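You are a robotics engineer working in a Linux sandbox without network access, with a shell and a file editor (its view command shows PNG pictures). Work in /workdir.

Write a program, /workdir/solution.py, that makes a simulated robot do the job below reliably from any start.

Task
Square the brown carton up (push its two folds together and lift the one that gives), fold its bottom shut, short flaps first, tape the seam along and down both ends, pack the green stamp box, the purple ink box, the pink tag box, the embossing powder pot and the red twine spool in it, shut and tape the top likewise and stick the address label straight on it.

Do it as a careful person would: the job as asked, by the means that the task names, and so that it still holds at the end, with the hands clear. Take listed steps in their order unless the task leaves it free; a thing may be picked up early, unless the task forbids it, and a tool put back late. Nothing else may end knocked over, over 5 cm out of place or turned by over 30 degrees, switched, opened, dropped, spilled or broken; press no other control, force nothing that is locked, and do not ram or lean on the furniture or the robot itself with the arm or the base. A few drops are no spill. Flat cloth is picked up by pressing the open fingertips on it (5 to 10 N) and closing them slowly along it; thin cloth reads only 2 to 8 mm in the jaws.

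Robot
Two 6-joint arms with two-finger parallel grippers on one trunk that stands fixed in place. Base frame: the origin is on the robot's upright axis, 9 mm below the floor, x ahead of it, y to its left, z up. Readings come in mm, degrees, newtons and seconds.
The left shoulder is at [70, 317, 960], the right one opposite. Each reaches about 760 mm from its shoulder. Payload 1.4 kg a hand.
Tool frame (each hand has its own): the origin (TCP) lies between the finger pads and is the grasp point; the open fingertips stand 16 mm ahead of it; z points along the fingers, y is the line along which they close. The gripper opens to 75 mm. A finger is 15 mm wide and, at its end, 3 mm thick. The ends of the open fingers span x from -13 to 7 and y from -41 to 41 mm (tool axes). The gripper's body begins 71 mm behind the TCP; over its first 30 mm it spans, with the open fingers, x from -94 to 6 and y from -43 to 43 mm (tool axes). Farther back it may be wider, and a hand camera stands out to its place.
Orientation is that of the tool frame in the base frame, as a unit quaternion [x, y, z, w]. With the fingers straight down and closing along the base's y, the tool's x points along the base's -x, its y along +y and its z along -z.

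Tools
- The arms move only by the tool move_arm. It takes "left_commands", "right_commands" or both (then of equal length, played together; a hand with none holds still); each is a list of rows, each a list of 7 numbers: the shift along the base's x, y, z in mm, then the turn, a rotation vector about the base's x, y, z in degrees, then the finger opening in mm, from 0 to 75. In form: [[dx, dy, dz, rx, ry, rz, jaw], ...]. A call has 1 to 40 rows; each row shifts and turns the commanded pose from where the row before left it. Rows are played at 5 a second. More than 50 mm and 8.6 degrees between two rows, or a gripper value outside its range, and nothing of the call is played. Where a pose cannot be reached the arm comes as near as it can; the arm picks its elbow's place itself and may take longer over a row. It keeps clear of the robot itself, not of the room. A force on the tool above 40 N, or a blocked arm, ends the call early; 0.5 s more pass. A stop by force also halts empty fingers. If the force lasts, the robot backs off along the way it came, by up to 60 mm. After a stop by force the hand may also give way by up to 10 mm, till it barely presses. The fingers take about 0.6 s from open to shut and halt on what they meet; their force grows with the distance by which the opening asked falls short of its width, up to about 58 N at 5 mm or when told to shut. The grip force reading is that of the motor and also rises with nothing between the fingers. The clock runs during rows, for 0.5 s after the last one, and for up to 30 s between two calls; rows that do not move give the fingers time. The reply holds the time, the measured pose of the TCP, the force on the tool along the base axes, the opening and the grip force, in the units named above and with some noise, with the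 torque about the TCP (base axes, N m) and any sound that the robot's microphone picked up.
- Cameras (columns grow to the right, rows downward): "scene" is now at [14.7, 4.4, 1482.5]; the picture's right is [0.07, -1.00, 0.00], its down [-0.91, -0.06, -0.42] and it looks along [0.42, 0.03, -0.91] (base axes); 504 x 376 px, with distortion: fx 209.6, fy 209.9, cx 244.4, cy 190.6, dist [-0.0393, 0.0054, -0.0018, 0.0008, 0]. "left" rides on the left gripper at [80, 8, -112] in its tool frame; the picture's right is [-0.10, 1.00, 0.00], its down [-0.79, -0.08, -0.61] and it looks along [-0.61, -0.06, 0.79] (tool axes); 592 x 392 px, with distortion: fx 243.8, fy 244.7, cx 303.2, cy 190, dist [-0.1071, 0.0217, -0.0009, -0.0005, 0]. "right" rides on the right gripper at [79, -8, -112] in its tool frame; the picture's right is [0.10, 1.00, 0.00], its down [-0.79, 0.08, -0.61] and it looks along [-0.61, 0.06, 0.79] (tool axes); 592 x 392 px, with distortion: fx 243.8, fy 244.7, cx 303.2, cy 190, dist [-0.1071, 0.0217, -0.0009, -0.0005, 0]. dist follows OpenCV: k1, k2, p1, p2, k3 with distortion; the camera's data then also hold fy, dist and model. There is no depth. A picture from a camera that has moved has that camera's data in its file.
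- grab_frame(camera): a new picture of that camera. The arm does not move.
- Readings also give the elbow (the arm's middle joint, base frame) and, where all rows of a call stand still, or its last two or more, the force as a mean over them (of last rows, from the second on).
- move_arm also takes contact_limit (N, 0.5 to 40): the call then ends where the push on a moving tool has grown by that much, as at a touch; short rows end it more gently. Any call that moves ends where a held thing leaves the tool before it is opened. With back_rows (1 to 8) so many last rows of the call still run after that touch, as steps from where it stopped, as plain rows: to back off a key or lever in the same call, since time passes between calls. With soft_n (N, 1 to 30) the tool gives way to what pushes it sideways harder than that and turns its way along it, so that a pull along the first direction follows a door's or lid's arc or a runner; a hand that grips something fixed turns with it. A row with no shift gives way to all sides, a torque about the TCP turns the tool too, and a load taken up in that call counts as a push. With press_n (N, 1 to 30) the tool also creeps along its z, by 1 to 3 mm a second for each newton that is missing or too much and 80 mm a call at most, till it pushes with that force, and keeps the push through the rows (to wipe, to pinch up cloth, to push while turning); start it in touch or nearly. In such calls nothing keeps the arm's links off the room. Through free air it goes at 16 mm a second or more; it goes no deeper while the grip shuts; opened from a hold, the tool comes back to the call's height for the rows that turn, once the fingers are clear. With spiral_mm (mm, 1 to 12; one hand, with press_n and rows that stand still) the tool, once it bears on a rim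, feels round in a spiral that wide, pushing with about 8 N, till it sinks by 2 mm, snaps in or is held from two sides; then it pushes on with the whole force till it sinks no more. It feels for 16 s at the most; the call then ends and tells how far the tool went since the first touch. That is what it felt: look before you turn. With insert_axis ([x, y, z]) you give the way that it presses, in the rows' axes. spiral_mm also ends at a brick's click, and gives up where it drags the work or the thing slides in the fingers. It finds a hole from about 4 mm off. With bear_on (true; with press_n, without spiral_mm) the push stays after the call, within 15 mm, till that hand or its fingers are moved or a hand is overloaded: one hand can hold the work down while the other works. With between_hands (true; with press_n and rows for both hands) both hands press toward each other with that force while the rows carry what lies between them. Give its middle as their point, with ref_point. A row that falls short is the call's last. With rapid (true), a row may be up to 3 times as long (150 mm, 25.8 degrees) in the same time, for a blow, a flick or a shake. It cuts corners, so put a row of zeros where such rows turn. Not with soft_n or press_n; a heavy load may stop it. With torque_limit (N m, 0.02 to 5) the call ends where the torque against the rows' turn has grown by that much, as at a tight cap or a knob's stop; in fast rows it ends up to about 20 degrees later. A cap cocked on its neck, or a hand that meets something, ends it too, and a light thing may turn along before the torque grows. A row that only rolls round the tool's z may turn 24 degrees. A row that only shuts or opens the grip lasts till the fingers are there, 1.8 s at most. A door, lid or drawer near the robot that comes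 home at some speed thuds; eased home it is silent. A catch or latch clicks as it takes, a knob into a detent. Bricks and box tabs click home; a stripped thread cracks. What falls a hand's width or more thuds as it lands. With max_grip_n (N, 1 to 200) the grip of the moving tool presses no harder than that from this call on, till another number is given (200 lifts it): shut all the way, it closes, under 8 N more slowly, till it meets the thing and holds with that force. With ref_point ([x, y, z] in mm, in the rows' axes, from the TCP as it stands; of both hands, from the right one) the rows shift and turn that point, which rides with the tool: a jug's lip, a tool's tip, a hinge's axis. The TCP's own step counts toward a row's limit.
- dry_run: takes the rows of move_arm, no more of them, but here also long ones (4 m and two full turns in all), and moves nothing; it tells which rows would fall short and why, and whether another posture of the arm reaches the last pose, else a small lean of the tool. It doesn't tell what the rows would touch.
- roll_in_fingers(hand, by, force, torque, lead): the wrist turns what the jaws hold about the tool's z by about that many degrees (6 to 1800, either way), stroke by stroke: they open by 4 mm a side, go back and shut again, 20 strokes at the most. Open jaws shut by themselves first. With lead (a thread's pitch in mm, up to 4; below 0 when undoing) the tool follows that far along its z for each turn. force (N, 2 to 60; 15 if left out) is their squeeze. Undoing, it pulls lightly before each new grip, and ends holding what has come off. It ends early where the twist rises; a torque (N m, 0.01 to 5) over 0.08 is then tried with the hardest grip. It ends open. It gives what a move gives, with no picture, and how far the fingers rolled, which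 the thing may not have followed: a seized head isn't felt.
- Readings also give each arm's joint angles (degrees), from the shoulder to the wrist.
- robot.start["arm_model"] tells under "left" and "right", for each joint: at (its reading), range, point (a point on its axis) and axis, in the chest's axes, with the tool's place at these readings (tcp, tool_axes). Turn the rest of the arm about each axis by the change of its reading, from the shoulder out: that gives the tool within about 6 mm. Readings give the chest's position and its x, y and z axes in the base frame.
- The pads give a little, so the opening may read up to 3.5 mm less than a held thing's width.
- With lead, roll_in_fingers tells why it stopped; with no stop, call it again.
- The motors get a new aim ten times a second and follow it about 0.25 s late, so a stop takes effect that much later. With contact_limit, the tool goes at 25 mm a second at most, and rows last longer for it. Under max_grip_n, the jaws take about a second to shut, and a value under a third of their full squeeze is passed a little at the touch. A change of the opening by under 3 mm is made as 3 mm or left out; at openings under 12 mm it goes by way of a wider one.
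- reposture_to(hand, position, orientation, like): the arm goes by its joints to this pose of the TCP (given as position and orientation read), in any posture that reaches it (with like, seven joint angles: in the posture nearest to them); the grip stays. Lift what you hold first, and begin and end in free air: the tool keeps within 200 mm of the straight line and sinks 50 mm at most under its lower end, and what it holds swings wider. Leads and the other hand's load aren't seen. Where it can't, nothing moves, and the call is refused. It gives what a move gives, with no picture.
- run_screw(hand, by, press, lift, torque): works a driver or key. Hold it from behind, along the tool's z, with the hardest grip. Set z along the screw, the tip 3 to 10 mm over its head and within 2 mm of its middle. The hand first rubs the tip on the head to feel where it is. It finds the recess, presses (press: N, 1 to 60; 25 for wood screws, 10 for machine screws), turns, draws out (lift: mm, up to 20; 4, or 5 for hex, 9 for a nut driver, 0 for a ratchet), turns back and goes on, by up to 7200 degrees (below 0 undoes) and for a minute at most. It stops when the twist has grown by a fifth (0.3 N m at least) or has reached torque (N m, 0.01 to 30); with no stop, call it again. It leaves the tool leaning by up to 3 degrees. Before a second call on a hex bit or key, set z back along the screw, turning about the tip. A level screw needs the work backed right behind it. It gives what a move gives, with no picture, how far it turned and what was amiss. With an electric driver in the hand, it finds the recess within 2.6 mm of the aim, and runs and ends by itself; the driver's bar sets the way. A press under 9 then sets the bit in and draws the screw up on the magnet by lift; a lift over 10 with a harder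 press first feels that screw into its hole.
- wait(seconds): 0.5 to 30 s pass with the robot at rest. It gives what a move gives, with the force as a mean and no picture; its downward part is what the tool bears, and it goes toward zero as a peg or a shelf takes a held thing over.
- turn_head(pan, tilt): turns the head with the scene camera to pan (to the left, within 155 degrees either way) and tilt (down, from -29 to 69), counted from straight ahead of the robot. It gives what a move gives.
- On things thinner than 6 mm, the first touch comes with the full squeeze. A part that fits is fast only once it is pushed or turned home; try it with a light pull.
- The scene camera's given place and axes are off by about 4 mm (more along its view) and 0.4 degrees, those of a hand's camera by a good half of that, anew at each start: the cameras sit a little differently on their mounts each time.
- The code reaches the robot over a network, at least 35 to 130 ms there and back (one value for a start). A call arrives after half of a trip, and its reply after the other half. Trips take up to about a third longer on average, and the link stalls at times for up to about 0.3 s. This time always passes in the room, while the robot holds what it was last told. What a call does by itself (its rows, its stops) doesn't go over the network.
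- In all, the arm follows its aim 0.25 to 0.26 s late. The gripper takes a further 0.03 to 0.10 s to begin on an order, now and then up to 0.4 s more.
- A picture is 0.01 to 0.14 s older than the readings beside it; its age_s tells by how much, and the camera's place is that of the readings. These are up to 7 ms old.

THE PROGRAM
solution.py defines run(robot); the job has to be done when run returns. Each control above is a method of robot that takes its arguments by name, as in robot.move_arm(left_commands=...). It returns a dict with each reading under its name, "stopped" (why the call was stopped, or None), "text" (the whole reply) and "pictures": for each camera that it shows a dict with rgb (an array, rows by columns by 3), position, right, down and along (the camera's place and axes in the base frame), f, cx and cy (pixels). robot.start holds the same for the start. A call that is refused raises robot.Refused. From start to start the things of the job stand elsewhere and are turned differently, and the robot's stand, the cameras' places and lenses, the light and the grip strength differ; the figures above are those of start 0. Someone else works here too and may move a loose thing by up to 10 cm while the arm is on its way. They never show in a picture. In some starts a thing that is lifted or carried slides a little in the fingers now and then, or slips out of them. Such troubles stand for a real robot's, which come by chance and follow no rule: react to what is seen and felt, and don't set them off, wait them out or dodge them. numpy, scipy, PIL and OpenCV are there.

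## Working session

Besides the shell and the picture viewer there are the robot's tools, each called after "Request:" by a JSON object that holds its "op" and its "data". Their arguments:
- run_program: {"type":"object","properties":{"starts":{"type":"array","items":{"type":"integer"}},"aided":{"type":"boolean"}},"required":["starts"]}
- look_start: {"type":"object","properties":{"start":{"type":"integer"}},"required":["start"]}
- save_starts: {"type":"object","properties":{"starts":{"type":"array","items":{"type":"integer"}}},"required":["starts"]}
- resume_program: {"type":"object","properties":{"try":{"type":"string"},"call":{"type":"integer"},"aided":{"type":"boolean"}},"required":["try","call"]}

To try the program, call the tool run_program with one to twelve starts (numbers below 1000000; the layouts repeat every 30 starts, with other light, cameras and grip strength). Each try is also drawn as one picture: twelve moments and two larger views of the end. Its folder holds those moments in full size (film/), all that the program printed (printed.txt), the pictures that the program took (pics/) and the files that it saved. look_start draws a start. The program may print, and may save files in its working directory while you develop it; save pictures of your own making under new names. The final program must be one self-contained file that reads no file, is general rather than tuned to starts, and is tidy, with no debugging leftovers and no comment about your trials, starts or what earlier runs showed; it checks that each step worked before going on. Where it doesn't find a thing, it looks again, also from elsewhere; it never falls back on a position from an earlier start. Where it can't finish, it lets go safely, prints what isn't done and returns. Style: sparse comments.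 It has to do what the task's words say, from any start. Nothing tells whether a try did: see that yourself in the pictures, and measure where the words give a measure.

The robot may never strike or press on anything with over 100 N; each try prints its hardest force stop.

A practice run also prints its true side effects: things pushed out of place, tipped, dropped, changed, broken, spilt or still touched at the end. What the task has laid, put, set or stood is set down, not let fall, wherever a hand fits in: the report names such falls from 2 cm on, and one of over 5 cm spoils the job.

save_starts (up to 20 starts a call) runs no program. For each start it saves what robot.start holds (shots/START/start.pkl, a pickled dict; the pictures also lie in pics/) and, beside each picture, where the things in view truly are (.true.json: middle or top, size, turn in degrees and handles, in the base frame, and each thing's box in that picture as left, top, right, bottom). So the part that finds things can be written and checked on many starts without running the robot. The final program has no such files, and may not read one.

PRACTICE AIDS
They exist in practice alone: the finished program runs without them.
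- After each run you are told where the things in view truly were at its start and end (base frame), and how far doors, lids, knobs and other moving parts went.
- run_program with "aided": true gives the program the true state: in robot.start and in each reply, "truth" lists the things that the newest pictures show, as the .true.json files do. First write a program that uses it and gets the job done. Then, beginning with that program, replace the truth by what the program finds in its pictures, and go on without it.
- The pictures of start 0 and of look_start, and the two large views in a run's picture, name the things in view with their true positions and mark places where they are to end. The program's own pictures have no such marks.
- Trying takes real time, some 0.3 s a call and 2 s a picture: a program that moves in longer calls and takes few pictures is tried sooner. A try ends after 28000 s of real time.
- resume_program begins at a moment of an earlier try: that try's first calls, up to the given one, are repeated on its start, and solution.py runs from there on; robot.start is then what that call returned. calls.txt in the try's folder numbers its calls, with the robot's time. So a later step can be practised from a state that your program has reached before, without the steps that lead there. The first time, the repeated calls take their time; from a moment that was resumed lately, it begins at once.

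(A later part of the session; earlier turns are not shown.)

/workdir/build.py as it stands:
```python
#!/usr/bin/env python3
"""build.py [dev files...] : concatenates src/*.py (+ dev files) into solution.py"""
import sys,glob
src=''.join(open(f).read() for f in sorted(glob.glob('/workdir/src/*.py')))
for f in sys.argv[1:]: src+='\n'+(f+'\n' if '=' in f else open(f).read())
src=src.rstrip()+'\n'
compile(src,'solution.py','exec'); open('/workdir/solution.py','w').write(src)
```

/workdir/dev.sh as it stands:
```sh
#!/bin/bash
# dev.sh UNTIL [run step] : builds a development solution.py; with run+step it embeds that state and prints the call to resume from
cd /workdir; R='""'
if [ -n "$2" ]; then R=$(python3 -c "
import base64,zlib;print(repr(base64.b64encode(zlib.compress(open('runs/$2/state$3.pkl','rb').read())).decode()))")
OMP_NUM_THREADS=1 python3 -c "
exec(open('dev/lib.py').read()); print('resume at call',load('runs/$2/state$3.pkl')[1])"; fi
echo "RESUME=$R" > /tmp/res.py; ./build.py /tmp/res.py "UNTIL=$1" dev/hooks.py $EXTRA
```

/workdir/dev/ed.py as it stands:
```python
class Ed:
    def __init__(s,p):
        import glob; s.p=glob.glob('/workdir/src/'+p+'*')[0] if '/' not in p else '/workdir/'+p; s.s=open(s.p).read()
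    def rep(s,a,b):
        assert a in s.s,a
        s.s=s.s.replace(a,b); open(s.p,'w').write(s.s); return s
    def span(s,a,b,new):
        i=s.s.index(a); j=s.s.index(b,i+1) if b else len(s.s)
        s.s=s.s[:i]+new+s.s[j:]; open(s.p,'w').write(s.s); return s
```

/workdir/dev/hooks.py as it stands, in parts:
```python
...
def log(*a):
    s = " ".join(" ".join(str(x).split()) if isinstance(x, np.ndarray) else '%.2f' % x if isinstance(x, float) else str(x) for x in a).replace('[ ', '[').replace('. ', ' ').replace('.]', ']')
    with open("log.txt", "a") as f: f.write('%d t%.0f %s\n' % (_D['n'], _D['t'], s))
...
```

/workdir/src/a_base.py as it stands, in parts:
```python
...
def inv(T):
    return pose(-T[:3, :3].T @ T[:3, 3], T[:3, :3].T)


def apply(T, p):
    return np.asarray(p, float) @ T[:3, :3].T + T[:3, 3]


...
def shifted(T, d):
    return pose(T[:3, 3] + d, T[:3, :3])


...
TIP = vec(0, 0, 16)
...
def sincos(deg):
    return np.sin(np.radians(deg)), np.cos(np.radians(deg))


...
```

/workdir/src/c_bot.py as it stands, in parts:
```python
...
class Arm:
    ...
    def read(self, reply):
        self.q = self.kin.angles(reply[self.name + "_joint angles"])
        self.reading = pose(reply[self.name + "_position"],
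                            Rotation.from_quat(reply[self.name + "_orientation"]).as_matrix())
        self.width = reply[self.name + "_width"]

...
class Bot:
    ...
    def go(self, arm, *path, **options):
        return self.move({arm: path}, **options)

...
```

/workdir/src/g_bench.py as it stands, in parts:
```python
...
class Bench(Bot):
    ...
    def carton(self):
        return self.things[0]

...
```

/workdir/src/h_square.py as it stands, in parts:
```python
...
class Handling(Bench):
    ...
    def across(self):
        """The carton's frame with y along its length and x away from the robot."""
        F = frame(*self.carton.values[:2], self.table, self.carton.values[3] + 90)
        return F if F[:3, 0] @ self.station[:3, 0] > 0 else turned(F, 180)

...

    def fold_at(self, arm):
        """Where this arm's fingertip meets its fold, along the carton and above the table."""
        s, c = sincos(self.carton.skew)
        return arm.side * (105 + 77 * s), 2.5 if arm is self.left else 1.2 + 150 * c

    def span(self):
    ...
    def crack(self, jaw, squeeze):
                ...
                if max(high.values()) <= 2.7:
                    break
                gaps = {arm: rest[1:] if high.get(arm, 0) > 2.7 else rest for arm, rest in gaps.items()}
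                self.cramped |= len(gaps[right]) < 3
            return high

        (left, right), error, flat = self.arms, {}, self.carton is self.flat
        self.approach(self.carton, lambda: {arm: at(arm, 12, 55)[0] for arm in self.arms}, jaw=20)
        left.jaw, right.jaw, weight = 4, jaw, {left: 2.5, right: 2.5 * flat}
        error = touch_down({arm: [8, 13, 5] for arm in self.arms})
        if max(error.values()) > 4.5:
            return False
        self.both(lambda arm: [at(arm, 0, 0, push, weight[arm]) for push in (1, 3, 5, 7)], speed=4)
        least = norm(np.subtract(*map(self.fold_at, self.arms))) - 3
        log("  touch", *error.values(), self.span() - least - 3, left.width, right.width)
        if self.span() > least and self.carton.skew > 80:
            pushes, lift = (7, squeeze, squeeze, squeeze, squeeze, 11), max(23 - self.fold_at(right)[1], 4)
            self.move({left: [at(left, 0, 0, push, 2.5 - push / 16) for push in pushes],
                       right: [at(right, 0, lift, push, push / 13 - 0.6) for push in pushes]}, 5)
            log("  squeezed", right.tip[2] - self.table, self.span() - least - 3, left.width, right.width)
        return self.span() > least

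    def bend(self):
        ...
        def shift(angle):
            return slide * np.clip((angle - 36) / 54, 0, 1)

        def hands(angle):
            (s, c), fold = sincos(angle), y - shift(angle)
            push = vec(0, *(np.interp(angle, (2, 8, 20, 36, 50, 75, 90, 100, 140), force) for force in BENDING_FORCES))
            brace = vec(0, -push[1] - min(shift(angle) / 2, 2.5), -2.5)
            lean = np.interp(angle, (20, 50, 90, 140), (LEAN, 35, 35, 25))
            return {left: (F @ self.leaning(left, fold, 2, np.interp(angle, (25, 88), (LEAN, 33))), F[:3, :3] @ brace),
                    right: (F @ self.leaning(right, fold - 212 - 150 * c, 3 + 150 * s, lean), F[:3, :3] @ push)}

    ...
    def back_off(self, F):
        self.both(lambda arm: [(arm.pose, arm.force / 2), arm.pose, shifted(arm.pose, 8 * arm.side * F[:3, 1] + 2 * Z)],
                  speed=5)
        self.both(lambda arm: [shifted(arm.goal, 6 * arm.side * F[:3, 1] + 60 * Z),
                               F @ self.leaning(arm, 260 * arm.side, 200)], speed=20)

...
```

```bash
cd /workdir && cat dev/hooks.py && cat src/z_job.py && cat src/g_bench.py
```

```text
# ---- dev hooks (never in the final program)
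import pickle, base64, zlib, io, time, traceback
np.set_printoptions(precision=1, suppress=True, linewidth=220)
_D = dict(n=0, t=0, k=0, truth={})
def log(*a):
    s = " ".join(" ".join(str(x).split()) if isinstance(x, np.ndarray) else '%.2f' % x if isinstance(x, float) else str(x) for x in a).replace('[ ', '[').replace('. ', ' ').replace('.]', ']')
    with open("log.txt", "a") as f: f.write('%d t%.0f %s\n' % (_D['n'], _D['t'], s))
class _Spy:
    def __init__(s, r): s.r = r; s.start = r.start; s.Refused = r.Refused
    def __getattr__(s, name):
        def f(**kw):
            r = getattr(s.r, name)(**kw); _D['n'] += 1; _D['t'] = r.get('time_s', _D['t'])
            for t in r.get('truth') or []: _D['truth'][t['name']] = dict(t, n=_D['n'])
            odd = {k: r[k] for k in r if k not in ('text', 'time_s', 'chest position', 'chest axes', 'head pan, tilt', 'truth', 'pictures', 'taken', 'stops so far', 'hardest press of base, trunk or arm so far') and r[k] is not None and not k.endswith(('_position', '_orientation', '_ft_force', '_wrist_torque', '_width', '_grasp_force', '_joint angles', '_elbow', "tool's z of", 'mean force'))}
            for h in 'left','right':
                if name!='grab_frame' and norm(vec(*r.get(h+'_ft_force',(0,0,0))))>28: log('  FORCE',h,r[h+'_ft_force'],r[h+'_joint angles'])
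            if odd: log('  !!', odd)
            return r
        return f
def _strip(v):
    w = object.__new__(View); w.__dict__ = {k: x for k, x in v.__dict__.items() if k not in ('bot', 'arm', 'colours', 'clear')}; return w
class _P(pickle.Pickler):
    def persistent_id(s, o):
        if isinstance(o, _Spy): return '_robot'
        if (isinstance(o, type) or type(o) is type(log)) and globals().get(o.__name__) is o and o.__module__ == log.__module__: return o.__name__
class _U(pickle.Unpickler):
    def persistent_load(s, name): return globals().get(name)
def dump(o, fn):
    with open(fn, 'wb') as f: _P(f).dump(o)
def _overlay(v, solids, size=400):
    c = np.vstack([s.corners for s in solids]); p = (c.min(0) + c.max(0)) / 2; r = max(norm(c - p).max(), 60)
    u = v.project(p); s = size / 2.2 / (r * v.K[0, 0] / norm(p - v.eye)); M = np.array([[s, 0, size / 2 - s * u[0]], [0, s, size / 2 - s * u[1]]])
    im = cv2.warpAffine(np.ascontiguousarray(v.rgb[..., ::-1]), M, (size, size), flags=cv2.INTER_CUBIC); o = Outline(v, solids, 4)
    for u, i, s in zip(v.project(o.points) @ M[:, :2].T + M[:, 2], o.inner, o.support() if len(o.points) else []):
        cv2.circle(im, tuple((u * 16).astype(int)), 10, (255, 255, 0) if i else (0, 255, 0) if s > .3 else (0, 0, 255), -1, cv2.LINE_AA, 4)
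    return im
def snap(views, solids): cv2.imwrite('g%03d.jpg' % _D['n'], np.hstack([_overlay(v, solids) for v in views[:3]])); dump((solids, [_strip(v) for v in views]), 'g%03d.pkl' % _D['n'])
def _true(name):
    T = {k: t for k, t in _D['truth'].items() if t['n'] > _D['n'] - 3}
    if name == 'carton':
        t = T.get('brown carton inside')
        return (str(t['top']) + ' %d ' % t['yaw'] if t else '') + ' '.join('%s=%d' % (''.join(w[0] for w in n.split()[2:]).upper()[:2], t['now']) for n, t in sorted(T.items()) if 'now' in t and abs(t['now']) > 1.5 and 'back wall' not in n and 'right wall' not in n and not (abs(t['now'] - 90) < 1.1 and ('left' in n or 'right' in n)))
    return [(t.get('handles', [t['centre']])[0], t['yaw']) for k, t in T.items() if name in k] or ''
def _watch(cls):
    old = cls.fit
    def fit(self, views, *a, **kw):
        before = self.values.copy(); ok = old(self, views, *a, **kw)
        if type(self).fit is fit:
            log('  fit', self.name, 'ok' if ok else 'NO', float(self.score), self.values, 'd', (self.values - before)[:4], _true(self.name))
            fn = 'f%03d_%s' % (_D['n'], self.name.split()[0])
            cv2.imwrite(fn + '.jpg', np.hstack([_overlay(v, self.solids) for v in views[:3]]))
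            dump((self, before, [_strip(v) for v in views[:3]], a, kw), fn + '.pkl')
        return ok
    cls.fit = fit
def run(robot):
    for cls in (Thing, Carton): _watch(cls)
    globals()['_robot'] = spy = _Spy(robot)
    if RESUME:
        job, _D['n'], first = _U(io.BytesIO(zlib.decompress(base64.b64decode(RESUME)))).load()
    else: job, first = Job(spy), 0
    _cal = calibrate
    def cal(bot, views):
        r = _cal(bot, views); dump([_strip(v) for v in views], 'survey.pkl'); log('  cal', bot.left.offset, bot.right.offset); return r
    globals()['calibrate'] = cal
    try:
        for i, (words, step) in enumerate(job.steps() + [('end', lambda: None)]):
            if i < first: continue
            dump((job, _D['n'], i), 'state%d.pkl' % i)
            if i > UNTIL: break
            log('STEP', i, words); step()
        print('reached', i, _D['n'], _D['t'])
    except Exception as e:
        log('FAILED', traceback.format_exc(-3)); print('FAILED', i, _D['n'], repr(e))
class Job(Labelling):
    def steps(self):
        return [("look at the bench", partial(self.insist, self.survey)),
                ("square the carton up", self.square),
                ("stand it bottom up", partial(self.insist, self.stand_up)),
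                ("fold its bottom shut", self.fold_flaps),
                ("tape its bottom", self.tape),
                ("turn it over", self.turn_over),
                ("pack the goods", self.pack),
                ("fold its top shut", self.fold_flaps),
                ("tape its top", self.tape),
                ("stick the label on", self.stick_label)]

    def let_go(self):
        """Puts back what the hands hold and takes them away."""
        def put_label():
            T = self.feeder.frame @ self.laying(*LAYING[-1])
            self.reach({right: shifted(T, 100 * Z)})
            self.go(right, T, speed=6)
            right.release()
            self.go(right, T, shifted(T, -50 * self.feeder.frame[:3, 0]), jaw=15, speed=6)

        left, right = self.arms
        actions = [lambda: self.both(lambda arm: [arm.pose, shifted(arm.pose, 50 * Z)], speed=10)]
        actions += [partial(self.put, self.origin)] if left.thing else []
        actions += [self.put_gun if right.thing is self.gun else put_label] if right.thing else []
        for action in actions + [self.park]:
            try:
                action()
            except Failed as trouble:
                print(f"While letting go: {trouble}.")


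def run(robot):
    job = Job(robot)
    steps = job.steps()
    for i, (_, step) in enumerate(steps):
        try:
            step()
        except Exception as trouble:
            job.let_go()
            print(f"Stopped because {trouble}. Not done: {'; '.join(words for words, _ in steps[i:])}.")
            return
    print("The carton is packed, taped and labelled.")
# ---------------------------------------------------------------- the bench

PARKED = 0, -12, 75, 80, 55, 60
SURVEY = [(0, -5, 130, 45, 55, -70), (0, 35, 80, 70, 50, -100), (20, -10, 135, -5, 15, -95),
          (20, 0, 80, 60, 20, -90), (15, 35, 45, 70, -20, -65), (40, 0, 110, 35, -45, -100),
          (20, 35, 95, 15, -30, -95), (45, 15, 140, -25, -50, -55), (20, 10, 95, 50, 0, 0),
          (0, -20, 115, 65, 0, 0), (0, 25, 50, 80, 40, 20), (35, 10, 60, 75, -10, 40),
          (25, 45, 60, 65, -25, 65), (30, -5, 140, -5, -15, 90), (15, 35, 100, -10, 25, 55),
          (5, 5, 145, -30, 40, 80), (10, 30, 80, 25, 50, 100), (5, -10, 120, 35, 55, 90)]
ROBOT_BODY = [Solid(np.eye(4), (0, 0, 800), (304, 820, 150)), Solid(np.eye(4), (-20, 0, 1200), (130, 130, 800))]
FREE_DEPTH = 435


def table_edge(views, z, solids):
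    """A frame on the table's front edge, with x pointing into the table; the edges of these solids don't count."""
    lines = grid(np.arange(170, 440, 4), np.arange(-25, 25.1, 0.5))
    (s, c), along, score = sincos(lines[:, 1:]), np.arange(-280, 420, 20), 0
    bands = [np.stack([lines[:, :1] + depth * c - along * s, depth * s + along * c, 0 * along * c + z], -1)
             for depth in (-5, 5, 16)]
    for view in views:
        image = np.float32(np.where(view.clear, view.colours.light - view.colours.strength, np.nan))
        outside, inside, farther = (lookup(image, view.project(band)) for band in bands)
        bare = np.min([solid.entry(view.eye, bands[1]) for solid in solids]
                      + [ROBOT_BODY[0].entry(view.eye, bands[0] - 6 * X)], 0) > 1
        score += np.nan_to_num(bare * np.clip(inside - outside - abs(inside - farther), 0, 0.25)).mean(1)
    x, yaw = lines[score.argmax()]
    return frame(x, 0, z, yaw)


class Bench(Bot):
    """The robot with what it knows of the table and the things on it."""

    def __init__(self, robot):
        super().__init__(robot)
        self.things, self.goods, self.table = [], [], 740
        self.fixed, self.top = ROBOT_BODY, Solid(np.eye(4), (700, 0, self.table - 20), (1000, 2000, 200))

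    @property
    def carton(self):
        return self.things[0]

    def look(self, *cameras):
        names = [getattr(camera, "name", camera) for camera in cameras or ("scene", *self.arms)]
        return [View(self, name, self.call("grab_frame", camera=name)["pictures"][name]) for name in names]

    def obstacles(self, *ignored):
        ignored += self.left.thing, self.right.thing
        return self.fixed + [solid for thing in self.things if thing not in ignored for solid in thing.bulk]

    def reach(self, goals, jaw=None):
        if not self.travel(goals, self.fixed + [self.top], self.obstacles()[len(self.fixed):], jaw):
            self.move({arm: [shifted(arm.goal, 40 * Z)] for arm in goals}, 10)
            if not self.travel(goals, self.fixed + [self.top], self.obstacles()[len(self.fixed):], jaw, 0.4):
                raise Failed("the arm was stopped on its way")

    def reach_both(self, goal_of, jaw=0):
        self.reach({arm: goal_of(arm) for arm in self.arms}, jaw)

    def park(self, *arms):
        self.reach({arm: arm.kin.fk(arm.mirrored(PARKED)) for arm in arms or self.arms})

    def overlook(self, place):
        """A picture of a place from the nearer free hand, high above it."""
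        arm = min((arm for arm in self.arms if not arm.thing), key=lambda arm: norm(arm.kin.base - place))
        out = rot(Z, arm.bearing(place)) @ X
        tip = vec(*(arm.kin.base + np.clip((place - arm.kin.base) @ out - 130, 230, 420) * out)[:2], self.table + 280)
        self.reach({arm: tip_at(tip, axes(place - 60 * out - tip, -out))}, 0)
        views = self.look(arm)
        self.park(arm)
        return views

    def search(self, *guesses):
        """The guess that fits best with the arms out of the way; failing that, the cameras look from elsewhere."""
        self.both(lambda arm: [shifted(arm.goal, 70 * Z)], speed=20)
        self.park()
        small = guesses[0] in self.goods
        for pan in 0, 25, -25:
            views = self.overlook(guesses[0].values[:3] + 4 * pan * Y) if pan or small else []
            if not small:
                self.call("turn_head", pan=pan, tilt=55)
                views += self.look()
                self.call("turn_head", pan=0, tilt=55)
            found = [guess for guess in guesses if guess.fit_anyhow(views, (110 if small else 200) + 5 * abs(pan))]
            if found:
                return max(found, key=lambda guess: guess.score)
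        raise Failed(f"the {guesses[0].name} is not to be seen")

    def find(self, thing, *cameras, **options):
        if not thing.fit(self.look(*cameras), **options):
            self.search(thing)
            thing.fit(self.look(*cameras), **options)

    def approach(self, thing, hover, *cameras, jaw=0):
        """Brings the hands near a thing, and follows it if it turns out to lie elsewhere."""
        if thing.lost:
            self.search(thing)
        for _ in range(4):
            before = thing.frame
            self.reach(hover(), jaw)
            if not thing.fit(self.look(*cameras)):
                self.search(thing)
                self.reach(hover(), jaw)
            if norm((thing.frame - before)[:2, 3]) < 12 and norm(turn_between(before, thing.frame)) < 6:
                return
        raise Failed(f"the {thing.name} does not stay in place")

    def gauge(self, arm, *cameras, droop=2):
        """Measures how the held thing lies in the fingers; gives how well it is seen there."""
        def lie(slip):
            return T @ pose(slip[:3], from_rotvec(slip[3:])) @ inv(arm.grasp)

        def shape(slip):
            return arm.thing.parts(lie(slip))

        views, T, fits = self.look(*cameras), arm.pose, {}
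        for turn in sorted(range(-49, 50, 7), key=abs):
            slip = refine(views, shape, vec(0, 0, 0, 0, turn, 0), vec(5, 1, 5, droop, 5, 2), 7)
            fits[agreement(views, shape(slip)) - 0.005 * min(abs(slip[4]), 10)] = slip
            if len(fits) > 2 and max(fits) > 0.44:
                break
        log("  gauge", max(fits), fits[max(fits)]); snap(views, shape(fits[max(fits)]))
        if max(fits) > 0.33:
            arm.hold_as(inv(lie(fits[max(fits)])) @ T)
        return max(fits)

    def insist(self, action, *arguments):
        for last in False, False, False, True:
            try:
                return action(*arguments)
            except Failed as trouble:
                log("  TROUBLE", trouble)
                if last:
                    raise

    def depth(self, points):
        return apply(inv(self.edge), points[..., :3])[..., 0]

    def survey(self):
        self.call("turn_head", pan=0, tilt=55)
        views = []
        for posture in SURVEY:
            self.reach_both(lambda arm: arm.kin.fk(arm.mirrored(posture)))
            views += self.look(*self.arms)
        self.park()
        views += self.look()
        calibrate(self, views)
        for arm in self.arms:
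            arm.goal = arm.pose
            arm.track = arm.kin.solve(arm.goal)[0]
        self.take_stock(views)

    def take_stock(self, views):
        def best_for(thing, count):
            corners = np.vstack([solid.corners for solid in thing.solids])
            worth = {v: v.sees(corners) @ ((v.eye - corners)[:, 2] / norm(v.eye - corners) ** 2) for v in views}
            return sorted(views, key=worth.get, reverse=True)[:count]

        def discover(thing, first, reach):
            if not thing.fit(first, reach, 180) and not thing.fit(best_for(thing, 6), reach + 80, 180):
                self.search(thing)
            self.things.append(thing)
            return thing

        def measure(thing):
            thing.values = refine(best_for(thing, 8), thing.shape, thing.values, thing.spread + (0, 0, 8, 0), 5)

        scene, self.things = [view for view in views if not view.arm], []
        self.flat = flat = discover(Thing("carton", flat_shape, (460, 80, self.table, -90), 14), scene, 300)
        flat.skew = 88
        measure(flat)
        if slit_darkness(best_for(flat, 8), flat.frame, 30) > slit_darkness(best_for(flat, 8), flat.frame, -30):
            flat.values[3] += 180
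        measure(flat)
        x, y, self.table = flat.values[:3]
        self.gun = discover(tape_gun((x - 80, y - 300, self.table + 29, 0)), scene, 220)
        self.feeder = discover(Thing("label feeder", feeder_shape, (x + 40, y - 460, self.table + 76, 0), 10),
                               scene, 220)
        self.tray = discover(Thing("tray", tray_shape, (x, y + 350, self.table, 0), 12), scene, 240)
        for thing in self.gun, self.feeder:
            measure(thing)
        self.fence(table_edge(scene + best_for(flat, 3), self.table, flat.solids + self.tray.solids))
        self.goods = goods(self.tray.values + (0, 0, 6, 0))
        for thing in self.goods:
            discover(thing, scene + best_for(self.tray, 3), 150)

    def fence(self, edge):
        """Keeps the arms off the table, its far part and whatever lies beyond the label feeder."""
        self.edge, side = edge, apply(inv(edge), self.feeder.values[:3])[1] - 160
        self.top = Solid(edge, (500, 0, -100), (1000, 3000, 200))
        self.fixed = ROBOT_BODY + [Solid(edge @ pose(FREE_DEPTH * X, rot(Y, 12)), (100, 0, 150), (200, 3000, 400)),
                                   Solid(edge, (0, side - 100, 0), (3000, 200, 3000))]
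```

```bash
cd /workdir && python3 - <<'E'
exec(open('/workdir/dev/ed.py').read())
e=Ed('h_')
e.rep('''    def fold_at(self, arm):
        """Where this arm's fingertip meets its fold, along the carton and above the table."""
        s, c = sincos(self.carton.skew)
        return arm.side * (105 + 77 * s), 2.5 if arm is self.left else 1.2 + 150 * c
''','''    @property
    def straddle(self):
        """How much farther in the right hand stands when the fold is raised enough to go between its fingers."""
        return 0 if self.carton.skew > 80 else 19

    def fold_at(self, arm):
        """Where this arm's fingertip meets its fold, along the carton and above the table."""
        s, c = sincos(self.carton.skew)
        return (105 + 77 * s, 2.5) if arm is self.left else (self.straddle - 105 - 77 * s, 1.2 + 150 * c)
''')
e.rep("left.jaw, right.jaw, weight = 4, jaw, {","left.jaw, right.jaw, weight = 4, 30 if self.straddle else jaw, {")
e.rep("if self.span() > least and self.carton.skew > 80:","if self.span() > least and not self.straddle:")
e.rep('''            (s, c), fold = sincos(angle), y - shift(angle)
''','''            (s, c), fold, base = sincos(angle), y - shift(angle), 212 - self.straddle
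''')
e.rep("fold - 212 - 150 * c","fold - base - 150 * c")
E
cat > dev/x_slip.py <<'E'
class _Abort(Exception): pass
_bend0 = Handling.bend
def _bend(self):
    self._n = getattr(self, '_n', 0) + 1
    plan = [[62, 90], [72, 112], [82, 130], [90, 103]][int(abs(self.left.offset[0]) * 1000) % 4]
    if self._n > len(plan): return _bend0(self)
    cut = plan[self._n - 1]; F = self.across(); log('  CUT at', cut)
    def move(paths, *a, **k):
        p = paths.get(self.right)
        if p and isinstance(p[0], tuple) and len(p) > 4:
            if self.left in paths: ys = [apply(inv(F) @ w[0], TIP)[1] for w in paths[self.left]]; self._y = ys[-1]
            else: ys = [self._y] * len(p)
            t = [apply(inv(F) @ w[0], TIP + 8 * Y) for w in p]
            ang = [math.degrees(math.atan2(q[2] - 3, y - 214 + self.straddle - q[1])) for q, y in zip(t, ys)]
            n = sum(x <= cut + 0.1 for x in ang)
            if ang[-1] >= cut - 1.5:
                if n: Bot.move(self, {arm: w[:n] for arm, w in paths.items()})
                self._y = ys[max(n - 1, 0)]
                raise _Abort(len(paths))
        return Bot.move(self, paths, *a, **k)
    self.move = move
    try: return _bend0(self)
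    except _Abort as e:
        del self.move
        r = self.right
        self.go(r, r.pose, shifted(r.pose, 50 * Z), speed=8)
        if e.args[0] == 2: self.back_off(F)
        else: self.go(r, shifted(r.goal, 70 * (Z - F[:3, 1])), speed=15)
        return self._y
    finally: self.__dict__.pop('move', None)
Handling.bend = _bend
E
python3 dev/wrap.py; EXTRA=dev/x_slip.py ./dev.sh 2
```

```text
(no output)
```

Request:
{"op": "run_program", "data": {"starts": [169,175,165,174,163,144], "aided": true}}

```text
start 169: the program ran to its end; ended at 274 s after 181 calls; force stops 0; side effects: none; picture: runs/097_start169/film.png
truly, at the start (base frame, mm): brown carton middle [368.0, 172.0, 741.0], turned -106.0 degrees; green stamp box middle [423.0, 560.0, 761.0], turned -3.0 degrees; brown carton inside top [325.0, 184.0, 818.0], turned -106.0 degrees; purple ink box middle [418.0, 472.0, 759.0], turned -3.0 degrees; pink tag box middle [414.0, 382.0, 757.0], turned -3.0 degrees; embossing powder pot middle [502.0, 514.0, 765.0], turned -3.0 degrees; red twine spool middle [498.0, 419.0, 766.0], turned -3.0 degrees; address label middle [396.0, -319.0, 815.0], turned -107.0 degrees; brown carton back bottom flap middle [242.0, 52.0, 750.0], turned to 0.0 degrees (shut 90.0, open 0.0); brown carton back wall middle [328.0, 28.0, 750.0], turned to 178.0 degrees (shut 90.0, open 0.0); brown carton back top flap middle [413.0, 4.0, 750.0], turned to 0.0 degrees (shut 90.0, open 0.0); brown carton front bottom flap middle [283.0, 196.0, 741.0], turned to 0.0 degrees (shut 90.0, open 0.0); brown carton left bottom flap middle [295.0, 224.0, 748.0], turned to 0.0 degrees (shut 90.0, open 0.0); brown carton left wall middle [376.0, 201.0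, 748.0], turned to 2.0 degrees (shut 90.0, open 0.0); order goods board middle [454.0, 466.0, 745.0], turned -3.0 degrees; red tape gun middle [431.0, -143.0, 769.0], turned 2.0 degrees
truly, at the end (base frame, mm): brown carton middle [373.0, 36.0, 741.0], turned -87.0 degrees; green stamp box middle [423.0, 560.0, 761.0], turned -3.0 degrees; purple ink box middle [418.0, 472.0, 759.0], turned -3.0 degrees; pink tag box middle [414.0, 382.0, 757.0], turned -3.0 degrees; embossing powder pot middle [502.0, 514.0, 765.0], turned -3.0 degrees; red twine spool middle [498.0, 419.0, 766.0], turned -3.0 degrees; address label middle [396.0, -319.0, 815.0], turned -107.0 degrees; label feeder middle [421.0, -327.0, 777.0], turned -107.0 degrees; brown carton right wall middle [380.0, -94.0, 814.0], turned to 71.9 degrees (shut 90.0, open 0.0); brown carton left wall middle [368.0, 120.0, 815.0], turned to 71.9 degrees (shut 90.0, open 0.0); brown carton right bottom flap middle [295.0, -98.0, 814.0], turned to -0.0 degrees (shut 90.0, open 0.0); red tape gun middle [431.0, -147.0, 769.0], turned 1.0 degrees; brown carton left top flap middle [453.0, 123.0, 815.0], turned to 1.4 degrees (shut 90.0, open 0.0); brown carton right top flap middle [465.0, -88.0, 814.0], turned to 1.4 degrees (shut 90.0, open 0.0); brown carton left bottom flap middle [284.0, 115.0, 815.0], turned to 0.0 degrees (shut 90.0, open 0.0); brown carton back wall middle [375.0, -10.0, 888.0], turned to 108.1 degrees (shut 90.0, open 0.0)
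truly, parts that move: brown carton back bottom flap turns from 90 (shut) to 0 (open) degrees: 0 at the start, 0 to 0 on the way, 0 at the end; brown carton back wall turns from 90 (shut) to 0 (open) degrees: 178 at the start, 59.8 to 178 on the way, 108.1 at the end; brown carton back top flap turns from 90 (shut) to 0 (open) degrees: 0 at the start, 0 to 0 on the way, 0 at the end; brown carton front bottom flap turns from 90 (shut) to 0 (open) degrees: 0 at the start, 0 to 1.2 on the way, 1.1 at the end; brown carton left bottom flap turns from 90 (shut) to 0 (open) degrees: 0 at the start, 0 to 0 on the way, 0 at the end; brown carton left wall turns from 90 (shut) to 0 (open) degrees: 2 at the start, 2 to 120.2 on the way, 71.9 at the end; brown carton left top flap turns from 90 (shut) to 0 (open) degrees: 0 at the start, 0 to 1.8 on the way, 1.4 at the end; brown carton front top flap turns from 90 (shut) to 0 (open) degrees: 0 at the start, 0 to 0.5 on the way, 0.5 at the end
FAILED 1 181 Failed('the carton does not open')

start 175: the program ran to its end; ended at 255 s after 175 calls; force stops 0; side effects: none; picture: runs/097_start175/film.png
truly, at the start (base frame, mm): brown carton middle [468.0, 289.0, 742.0], turned -68.0 degrees; green stamp box middle [323.0, 593.0, 761.0], turned 62.0 degrees; brown carton inside top [426.0, 272.0, 819.0], turned -68.0 degrees; purple ink box middle [401.0, 552.0, 759.0], turned 62.0 degrees; pink tag box middle [480.0, 510.0, 757.0], turned 62.0 degrees; embossing powder pot middle [398.0, 646.0, 765.0], turned 62.0 degrees; red twine spool middle [482.0, 602.0, 766.0], turned 62.0 degrees; address label middle [622.0, -203.0, 815.0], turned -82.0 degrees; brown carton back bottom flap middle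 [443.0, 117.0, 751.0], turned to 0.0 degrees (shut 90.0, open 0.0); order goods board middle [421.0, 582.0, 745.0], turned 62.0 degrees; brown carton front bottom flap middle [385.0, 255.0, 742.0], turned to 0.0 degrees (shut 90.0, open 0.0); brown carton left bottom flap middle [378.0, 285.0, 748.0], turned to 0.0 degrees (shut 90.0, open 0.0); brown carton back wall middle [525.0, 151.0, 751.0], turned to 178.0 degrees (shut 90.0, open 0.0); red tape gun middle [564.0, -64.0, 769.0], turned 11.0 degrees; brown carton left wall middle [456.0, 317.0, 748.0], turned to 2.0 degrees (shut 90.0, open 0.0); brown carton back top flap middle [607.0, 184.0, 751.0], turned to 0.0 degrees (shut 90.0, open 0.0)
truly, at the end (base frame, mm): brown carton middle [395.0, 103.0, 867.0], turned -79.0 degrees; green stamp box middle [323.0, 593.0, 761.0], turned 62.0 degrees; brown carton inside top [470.0, 118.0, 911.0], turned -79.0 degrees; purple ink box middle [401.0, 552.0, 759.0], turned 62.0 degrees; pink tag box middle [480.0, 510.0, 757.0], turned 62.0 degrees; embossing powder pot middle [398.0, 646.0, 765.0], turned 62.0 degrees; address label middle [622.0, -203.0, 815.0], turned -82.0 degrees; brown carton right bottom flap middle [492.0, 8.0, 952.0], turned to -0.0 degrees (shut 90.0, open 0.0); brown carton left bottom flap middle [451.0, 217.0, 952.0], turned to 0.0 degrees (shut 90.0, open 0.0); brown carton right wall middle [492.0, 8.0, 867.0], turned to 85.6 degrees (shut 90.0, open 0.0); brown carton left wall middle [451.0, 217.0, 867.0], turned to 85.6 degrees (shut 90.0, open 0.0); brown carton right top flap middle [492.0, 9.0, 782.0], turned to 1.5 degrees (shut 90.0, open 0.0); brown carton left top flap middle [451.0, 216.0, 782.0], turned to 1.4 degrees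 (shut 90.0, open 0.0); brown carton back bottom flap middle [548.0, 122.0, 955.0], turned to 0.1 degrees (shut 90.0, open 0.0); brown carton front bottom flap middle [396.0, 103.0, 955.0], turned to 1.0 degrees (shut 90.0, open 0.0); brown carton back wall middle [548.0, 122.0, 867.0], turned to 94.4 degrees (shut 90.0, open 0.0)
truly, parts that move: brown carton back bottom flap turns from 90 (shut) to 0 (open) degrees: 0 at the start, 0 to 0.1 on the way, 0.1 at the end; brown carton front bottom flap turns from 90 (shut) to 0 (open) degrees: 0 at the start, 0 to 1.2 on the way, 1 at the end; brown carton left bottom flap turns from 90 (shut) to 0 (open) degrees: 0 at the start, 0 to 0 on the way, 0 at the end; brown carton back wall turns from 90 (shut) to 0 (open) degrees: 178 at the start, 45 to 178 on the way, 94.4 at the end; brown carton left wall turns from 90 (shut) to 0 (open) degrees: 2 at the start, 2 to 135 on the way, 85.6 at the end; brown carton back top flap turns from 90 (shut) to 0 (open) degrees: 0 at the start, -0.1 to 0 on the way, -0.1 at the end; brown carton left top flap turns from 90 (shut) to 0 (open) degrees: 0 at the start, 0 to 4.5 on the way, 1.4 at the end; brown carton right bottom flap turns from 90 (shut) to 0 (open) degrees: -0 at the start, -0 to -0 on the way, -0 at the end
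reached 3 175 255.2

start 165: the program ran to its end; ended at 236 s after 167 calls; force stops 0; side effects: none; picture: runs/097_start165/film.png
truly, at the start (base frame, mm): brown carton middle [489.0, 58.0, 739.0], turned -95.0 degrees; green stamp box middle [514.0, 416.0, 758.0], turned -1.0 degrees; brown carton inside top [444.0, 62.0, 816.0], turned -95.0 degrees; purple ink box middle [512.0, 328.0, 756.0], turned -1.0 degrees; pink tag box middle [511.0, 238.0, 754.0], turned -1.0 degrees; embossing powder pot middle [595.0, 373.0, 762.0], turned -1.0 degrees; red twine spool middle [594.0, 278.0, 763.0], turned -1.0 degrees; address label middle [493.0, -458.0, 812.0], turned -85.0 degrees; brown carton back bottom flap middle [386.0, -83.0, 748.0], turned to 0.0 degrees (shut 90.0, open 0.0); brown carton back wall middle [474.0, -92.0, 748.0], turned to 178.0 degrees (shut 90.0, open 0.0); brown carton front bottom flap middle [400.0, 66.0, 739.0], turned to 0.0 degrees (shut 90.0, open 0.0); brown carton left bottom flap middle [407.0, 96.0, 745.0], turned to 0.0 degrees (shut 90.0, open 0.0); brown carton back top flap middle [563.0, -100.0, 748.0], turned to 0.0 degrees (shut 90.0, open 0.0); brown carton left wall middle [492.0, 88.0, 745.0], turned to 2.0 degrees (shut 90.0, open 0.0); red tape gun middle [500.0, -259.0, 766.0], turned -10.0 degrees; brown carton front top flap middle [577.0, 49.0, 739.0], turned to 0.0 degrees (shut 90.0, open 0.0)
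truly, at the end (base frame, mm): brown carton middle [427.0, 77.0, 739.0], turned -96.0 degrees; green stamp box middle [514.0, 417.0, 758.0], turned -1.0 degrees; brown carton inside top [383.0, 81.0, 816.0], turned -96.0 degrees; purple ink box middle [513.0, 329.0, 756.0], turned -1.0 degrees; pink tag box middle [511.0, 240.0, 754.0], turned -1.0 degrees; embossing powder pot middle [596.0, 374.0, 762.0], turned -1.0 degrees; red twine spool middle [594.0, 279.0, 763.0], turned -1.0 degrees; address label middle [493.0, -458.0, 812.0], turned -85.0 degrees; brown carton left wall middle [433.0, 137.0, 801.0], turned to 51.5 degrees (shut 90.0, open 0.0); brown carton right wall middle [412.0, -75.0, 798.0], turned to 51.5 degrees (shut 90.0, open 0.0); red tape gun middle [500.0, -259.0, 766.0], turned -10.0 degrees; brown carton left top flap middle [517.0, 128.0, 801.0], turned to -0.0 degrees (shut 90.0, open 0.0); order goods board middle [549.0, 325.0, 742.0], turned -1.0 degrees; brown carton left bottom flap middle [348.0, 145.0, 801.0], turned to 0.0 degrees (shut 90.0, open 0.0); brown carton right bottom flap middle [327.0, -67.0, 798.0], turned to -0.0 degrees (shut 90.0, open 0.0); brown carton right top flap middle [497.0, -84.0, 798.0], turned to -0.0 degrees (shut 90.0, open 0.0)
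truly, parts that move: brown carton back bottom flap turns from 90 (shut) to 0 (open) degrees: 0 at the start, 0 to 0.1 on the way, 0.1 at the end; brown carton back wall turns from 90 (shut) to 0 (open) degrees: 178 at the start, 72.3 to 178 on the way, 128.5 at the end; brown carton front bottom flap turns from 90 (shut) to 0 (open) degrees: 0 at the start, 0 to 1.1 on the way, 1.1 at the end; brown carton left bottom flap turns from 90 (shut) to 0 (open) degrees: 0 at the start, 0 to 0 on the way, 0 at the end; brown carton back top flap turns from 90 (shut) to 0 (open) degrees: 0 at the start, 0 to 0 on the way, 0 at the end; brown carton left wall turns from 90 (shut) to 0 (open) degrees: 2 at the start, 2 to 107.7 on the way, 51.5 at the end; brown carton front top flap turns from 90 (shut) to 0 (open) degrees: 0 at the start, 0 to 0 on the way, 0 at the end; brown carton left top flap turns from 90 (shut) to 0 (open) degrees: 0 at the start, 0 to 0 on the way, -0 at the end
FAILED 1 167 Failed('the carton does not open')

start 174: the program ran to its end; ended at 289 s after 177 calls; force stops 0; side effects: none; picture: runs/097_start174/film.png
truly, at the start (base frame, mm): green stamp box middle [395.0, 324.0, 762.0], turned 125.0 degrees; brown carton inside top [488.0, 153.0, 819.0], turned -82.0 degrees; purple ink box middle [467.0, 375.0, 760.0], turned 125.0 degrees; pink tag box middle [540.0, 428.0, 758.0], turned 125.0 degrees; embossing powder pot middle [382.0, 415.0, 766.0], turned 125.0 degrees; red twine spool middle [459.0, 471.0, 767.0], turned 125.0 degrees; address label middle [668.0, -333.0, 816.0], turned -83.0 degrees; brown carton back bottom flap middle [464.0, -2.0, 751.0], turned to 0.0 degrees (shut 90.0, open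 0.0); brown carton right bottom flap middle [472.0, -31.0, 745.0], turned to -0.0 degrees (shut 90.0, open 0.0); brown carton front bottom flap middle [444.0, 147.0, 742.0], turned to 0.0 degrees (shut 90.0, open 0.0); brown carton left bottom flap middle [443.0, 177.0, 749.0], turned to 0.0 degrees (shut 90.0, open 0.0); brown carton back wall middle [552.0, 10.0, 751.0], turned to 178.0 degrees (shut 90.0, open 0.0); brown carton left wall middle [528.0, 189.0, 749.0], turned to 2.0 degrees (shut 90.0, open 0.0); order goods board middle [449.0, 407.0, 746.0], turned 125.0 degrees; red tape gun middle [606.0, -149.0, 770.0], turned 4.0 degrees; brown carton back top flap middle [640.0, 23.0, 751.0], turned to 0.0 degrees (shut 90.0, open 0.0)
truly, at the end (base frame, mm): brown carton middle [413.0, 37.0, 867.0], turned -86.0 degrees; green stamp box middle [395.0, 324.0, 762.0], turned 125.0 degrees; brown carton inside top [490.0, 43.0, 912.0], turned -86.0 degrees; purple ink box middle [467.0, 375.0, 760.0], turned 125.0 degrees; pink tag box middle [540.0, 428.0, 758.0], turned 125.0 degrees; embossing powder pot middle [382.0, 415.0, 766.0], turned 125.0 degrees; red twine spool middle [459.0, 471.0, 767.0], turned 125.0 degrees; address label middle [668.0, -333.0, 816.0], turned -83.0 degrees; brown carton right bottom flap middle [498.0, -74.0, 952.0], turned to -0.0 degrees (shut 90.0, open 0.0); brown carton left bottom flap middle [482.0, 139.0, 952.0], turned to 0.0 degrees (shut 90.0, open 0.0); brown carton right wall middle [498.0, -74.0, 867.0], turned to 81.9 degrees (shut 90.0, open 0.0); brown carton left wall middle [482.0, 139.0, 867.0], turned to 81.9 degrees (shut 90.0, open 0.0); brown carton right top flap middle [498.0, -73.0, 782.0],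 turned to 1.5 degrees (shut 90.0, open 0.0); brown carton left top flap middle [482.0, 138.0, 782.0], turned to 1.4 degrees (shut 90.0, open 0.0); brown carton back bottom flap middle [566.0, 28.0, 956.0], turned to 0.0 degrees (shut 90.0, open 0.0); brown carton front bottom flap middle [414.0, 37.0, 956.0], turned to 0.8 degrees (shut 90.0, open 0.0)
truly, parts that move: brown carton back bottom flap turns from 90 (shut) to 0 (open) degrees: 0 at the start, 0 to 0 on the way, 0 at the end; brown carton right bottom flap turns from 90 (shut) to 0 (open) degrees: -0 at the start, -0 to -0 on the way, -0 at the end; brown carton front bottom flap turns from 90 (shut) to 0 (open) degrees: 0 at the start, 0 to 0.8 on the way, 0.8 at the end; brown carton left bottom flap turns from 90 (shut) to 0 (open) degrees: 0 at the start, 0 to 0 on the way, 0 at the end; brown carton back wall turns from 90 (shut) to 0 (open) degrees: 178 at the start, 45 to 178 on the way, 97.9 at the end; brown carton left wall turns from 90 (shut) to 0 (open) degrees: 2 at the start, 2 to 135 on the way, 81.9 at the end; brown carton back top flap turns from 90 (shut) to 0 (open) degrees: 0 at the start, 0 to 0.1 on the way, 0.1 at the end; brown carton left top flap turns from 90 (shut) to 0 (open) degrees: 0 at the start, 0 to 3.8 on the way, 1.4 at the end
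reached 3 177 289.1

start 163: the program ran to its end; ended at 243 s after 146 calls; force stops 0; side effects: none; picture: runs/097_start163/film.png
truly, at the start (base frame, mm): green stamp box middle [516.0, 579.0, 761.0], turned -13.0 degrees; brown carton inside top [474.0, 161.0, 819.0], turned -77.0 degrees; purple ink box middle [496.0, 493.0, 759.0], turned -13.0 degrees; pink tag box middle [476.0, 406.0, 757.0], turned -13.0 degrees; embossing powder pot middle [586.0, 520.0, 765.0], turned -13.0 degrees; red twine spool middle [565.0, 427.0, 766.0], turned -13.0 degrees; address label middle [623.0, -340.0, 816.0], turned -65.0 degrees; brown carton back bottom flap middle [464.0, 5.0, 751.0], turned to 0.0 degrees (shut 90.0, open 0.0); brown carton right bottom flap middle [474.0, -23.0, 745.0], turned to -0.0 degrees (shut 90.0, open 0.0); brown carton front bottom flap middle [431.0, 151.0, 742.0], turned to 0.0 degrees (shut 90.0, open 0.0); brown carton left bottom flap middle [428.0, 182.0, 749.0], turned to 0.0 degrees (shut 90.0, open 0.0); brown carton back wall middle [550.0, 25.0, 751.0], turned to 178.0 degrees (shut 90.0, open 0.0); brown carton left wall middle [511.0, 200.0, 749.0], turned to 2.0 degrees (shut 90.0, open 0.0); red tape gun middle [584.0, -149.0, 769.0], turned 2.0 degrees; brown carton back top flap middle [637.0, 44.0, 751.0], turned to 0.0 degrees (shut 90.0, open 0.0); brown carton front top flap middle [604.0, 190.0, 742.0], turned to 0.0 degrees (shut 90.0, open 0.0)
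truly, at the end (base frame, mm): brown carton middle [408.0, 34.0, 867.0], turned -85.0 degrees; green stamp box middle [516.0, 579.0, 761.0], turned -13.0 degrees; brown carton inside top [485.0, 40.0, 911.0], turned -85.0 degrees; purple ink box middle [496.0, 493.0, 759.0], turned -13.0 degrees; pink tag box middle [476.0, 406.0, 757.0], turned -13.0 degrees; address label middle [623.0, -340.0, 816.0], turned -65.0 degrees; brown carton right bottom flap middle [493.0, -72.0, 952.0], turned to -0.1 degrees (shut 90.0, open 0.0); brown carton left bottom flap middle [477.0, 141.0, 952.0], turned to 0.1 degrees (shut 90.0, open 0.0); brown carton right wall middle [494.0, -72.0, 867.0], turned to 85.3 degrees (shut 90.0, open 0.0); brown carton left wall middle [477.0, 141.0, 867.0], turned to 85.3 degrees (shut 90.0, open 0.0); brown carton right top flap middle [493.0, -72.0, 782.0], turned to 1.1 degrees (shut 90.0, open 0.0); brown carton left top flap middle [477.0, 141.0, 782.0], turned to -0.2 degrees (shut 90.0, open 0.0); brown carton back bottom flap middle [562.0, 34.0, 956.0], turned to 0.2 degrees (shut 90.0, open 0.0); brown carton front bottom flap middle [409.0, 34.0, 956.0], turned to 1.1 degrees (shut 90.0, open 0.0); brown carton back wall middle [562.0, 34.0, 867.0], turned to 94.7 degrees (shut 90.0, open 0.0); red tape gun middle [584.0, -149.0, 769.0], turned 2.0 degrees
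truly, parts that move: brown carton back bottom flap turns from 90 (shut) to 0 (open) degrees: 0 at the start, 0 to 0.2 on the way, 0.2 at the end; brown carton right bottom flap turns from 90 (shut) to 0 (open) degrees: -0 at the start, -0.1 to -0 on the way, -0.1 at the end; brown carton front bottom flap turns from 90 (shut) to 0 (open) degrees: 0 at the start, 0 to 1.2 on the way, 1.1 at the end; brown carton left bottom flap turns from 90 (shut) to 0 (open) degrees: 0 at the start, 0 to 0.1 on the way, 0.1 at the end; brown carton back wall turns from 90 (shut) to 0 (open) degrees: 178 at the start, 45 to 178 on the way, 94.7 at the end; brown carton left wall turns from 90 (shut) to 0 (open) degrees: 2 at the start, 2 to 135 on the way, 85.3 at the end; brown carton back top flap turns from 90 (shut) to 0 (open) degrees: 0 at the start, -0.1 to 0.1 on the way, 0.1 at the end; brown carton front top flap turns from 90 (shut) to 0 (open) degrees: 0 at the start, 0 to 0.6 on the way, 0.6 at the end
reached 3 146 242.6

start 144: the program ran to its end; ended at 481 s after 250 calls; force stops 1, the hardest at 40 N; side effects: none; picture: runs/097_start144/film.png
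truly, at the start (base frame, mm): green stamp box middle [395.0, 324.0, 763.0], turned 126.0 degrees; brown carton inside top [487.0, 153.0, 820.0], turned -82.0 degrees; purple ink box middle [467.0, 375.0, 761.0], turned 126.0 degrees; pink tag box middle [540.0, 428.0, 759.0], turned 126.0 degrees; embossing powder pot middle [382.0, 416.0, 767.0], turned 126.0 degrees; red twine spool middle [459.0, 471.0, 768.0], turned 126.0 degrees; address label middle [668.0, -333.0, 817.0], turned -83.0 degrees; brown carton back bottom flap middle [464.0, -2.0, 753.0], turned to 0.0 degrees (shut 90.0, open 0.0); brown carton right bottom flap middle [472.0, -31.0, 746.0], turned to -0.0 degrees (shut 90.0, open 0.0); brown carton front bottom flap middle [444.0, 147.0, 744.0], turned to 0.0 degrees (shut 90.0, open 0.0); brown carton left bottom flap middle [443.0, 177.0, 750.0], turned to 0.0 degrees (shut 90.0, open 0.0); brown carton back wall middle [552.0, 11.0, 753.0], turned to 178.0 degrees (shut 90.0, open 0.0); brown carton left wall middle [527.0, 189.0, 750.0], turned to 2.0 degrees (shut 90.0, open 0.0); order goods board middle [449.0, 407.0, 747.0], turned 126.0 degrees; brown carton back top flap middle [640.0, 23.0, 753.0], turned to 0.0 degrees (shut 90.0, open 0.0); red tape gun middle [606.0, -149.0, 771.0], turned 4.0 degrees
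truly, at the end (base frame, mm): brown carton middle [419.0, 28.0, 868.0], turned -88.0 degrees; green stamp box middle [379.0, 374.0, 763.0], turned 115.0 degrees; brown carton inside top [495.0, 30.0, 913.0], turned -88.0 degrees; purple ink box middle [460.0, 409.0, 761.0], turned 113.0 degrees; pink tag box middle [543.0, 445.0, 759.0], turned 113.0 degrees; embossing powder pot middle [385.0, 463.0, 767.0], turned 113.0 degrees; red twine spool middle [473.0, 504.0, 768.0], turned 113.0 degrees; address label middle [668.0, -333.0, 817.0], turned -83.0 degrees; brown carton right bottom flap middle [498.0, -74.0, 953.0], turned to -0.1 degrees (shut 90.0, open 0.0); brown carton left bottom flap middle [493.0, 139.0, 953.0], turned to 0.0 degrees (shut 90.0, open 0.0); brown carton left wall middle [493.0, 139.0, 868.0], turned to 91.5 degrees (shut 90.0, open 0.0); brown carton right wall middle [499.0, -74.0, 868.0], turned to 91.5 degrees (shut 90.0, open 0.0); brown carton left top flap middle [493.0, 139.0, 783.0], turned to 1.2 degrees (shut 90.0, open 0.0); brown carton right top flap middle [498.0, -74.0, 783.0], turned to -0.0 degrees (shut 90.0, open 0.0); brown carton front bottom flap middle [419.0, 28.0, 957.0], turned to 0.1 degrees (shut 90.0, open 0.0); brown carton back bottom flap middle [572.0, 37.0, 957.0], turned to 0.1 degrees (shut 90.0, open 0.0)
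truly, parts that move: brown carton back bottom flap turns from 90 (shut) to 0 (open) degrees: 0 at the start, 0 to 0.1 on the way, 0.1 at the end; brown carton right bottom flap turns from 90 (shut) to 0 (open) degrees: -0 at the start, -0.1 to -0 on the way, -0.1 at the end; brown carton front bottom flap turns from 90 (shut) to 0 (open) degrees: 0 at the start, 0 to 0.1 on the way, 0.1 at the end; brown carton left bottom flap turns from 90 (shut) to 0 (open) degrees: 0 at the start, 0 to 0 on the way, 0 at the end; brown carton back wall turns from 90 (shut) to 0 (open) degrees: 178 at the start, 45 to 178 on the way, 84.9 at the end; brown carton left wall turns from 90 (shut) to 0 (open) degrees: 2 at the start, 2 to 109.4 on the way, 91.5 at the end; brown carton back top flap turns from 90 (shut) to 0 (open) degrees: 0 at the start, 0 to 0.2 on the way, 0.2 at the end; brown carton left top flap turns from 90 (shut) to 0 (open) degrees: 0 at the start, 0 to 1.2 on the way, 1.2 at the end
reached 3 250 480.9
```

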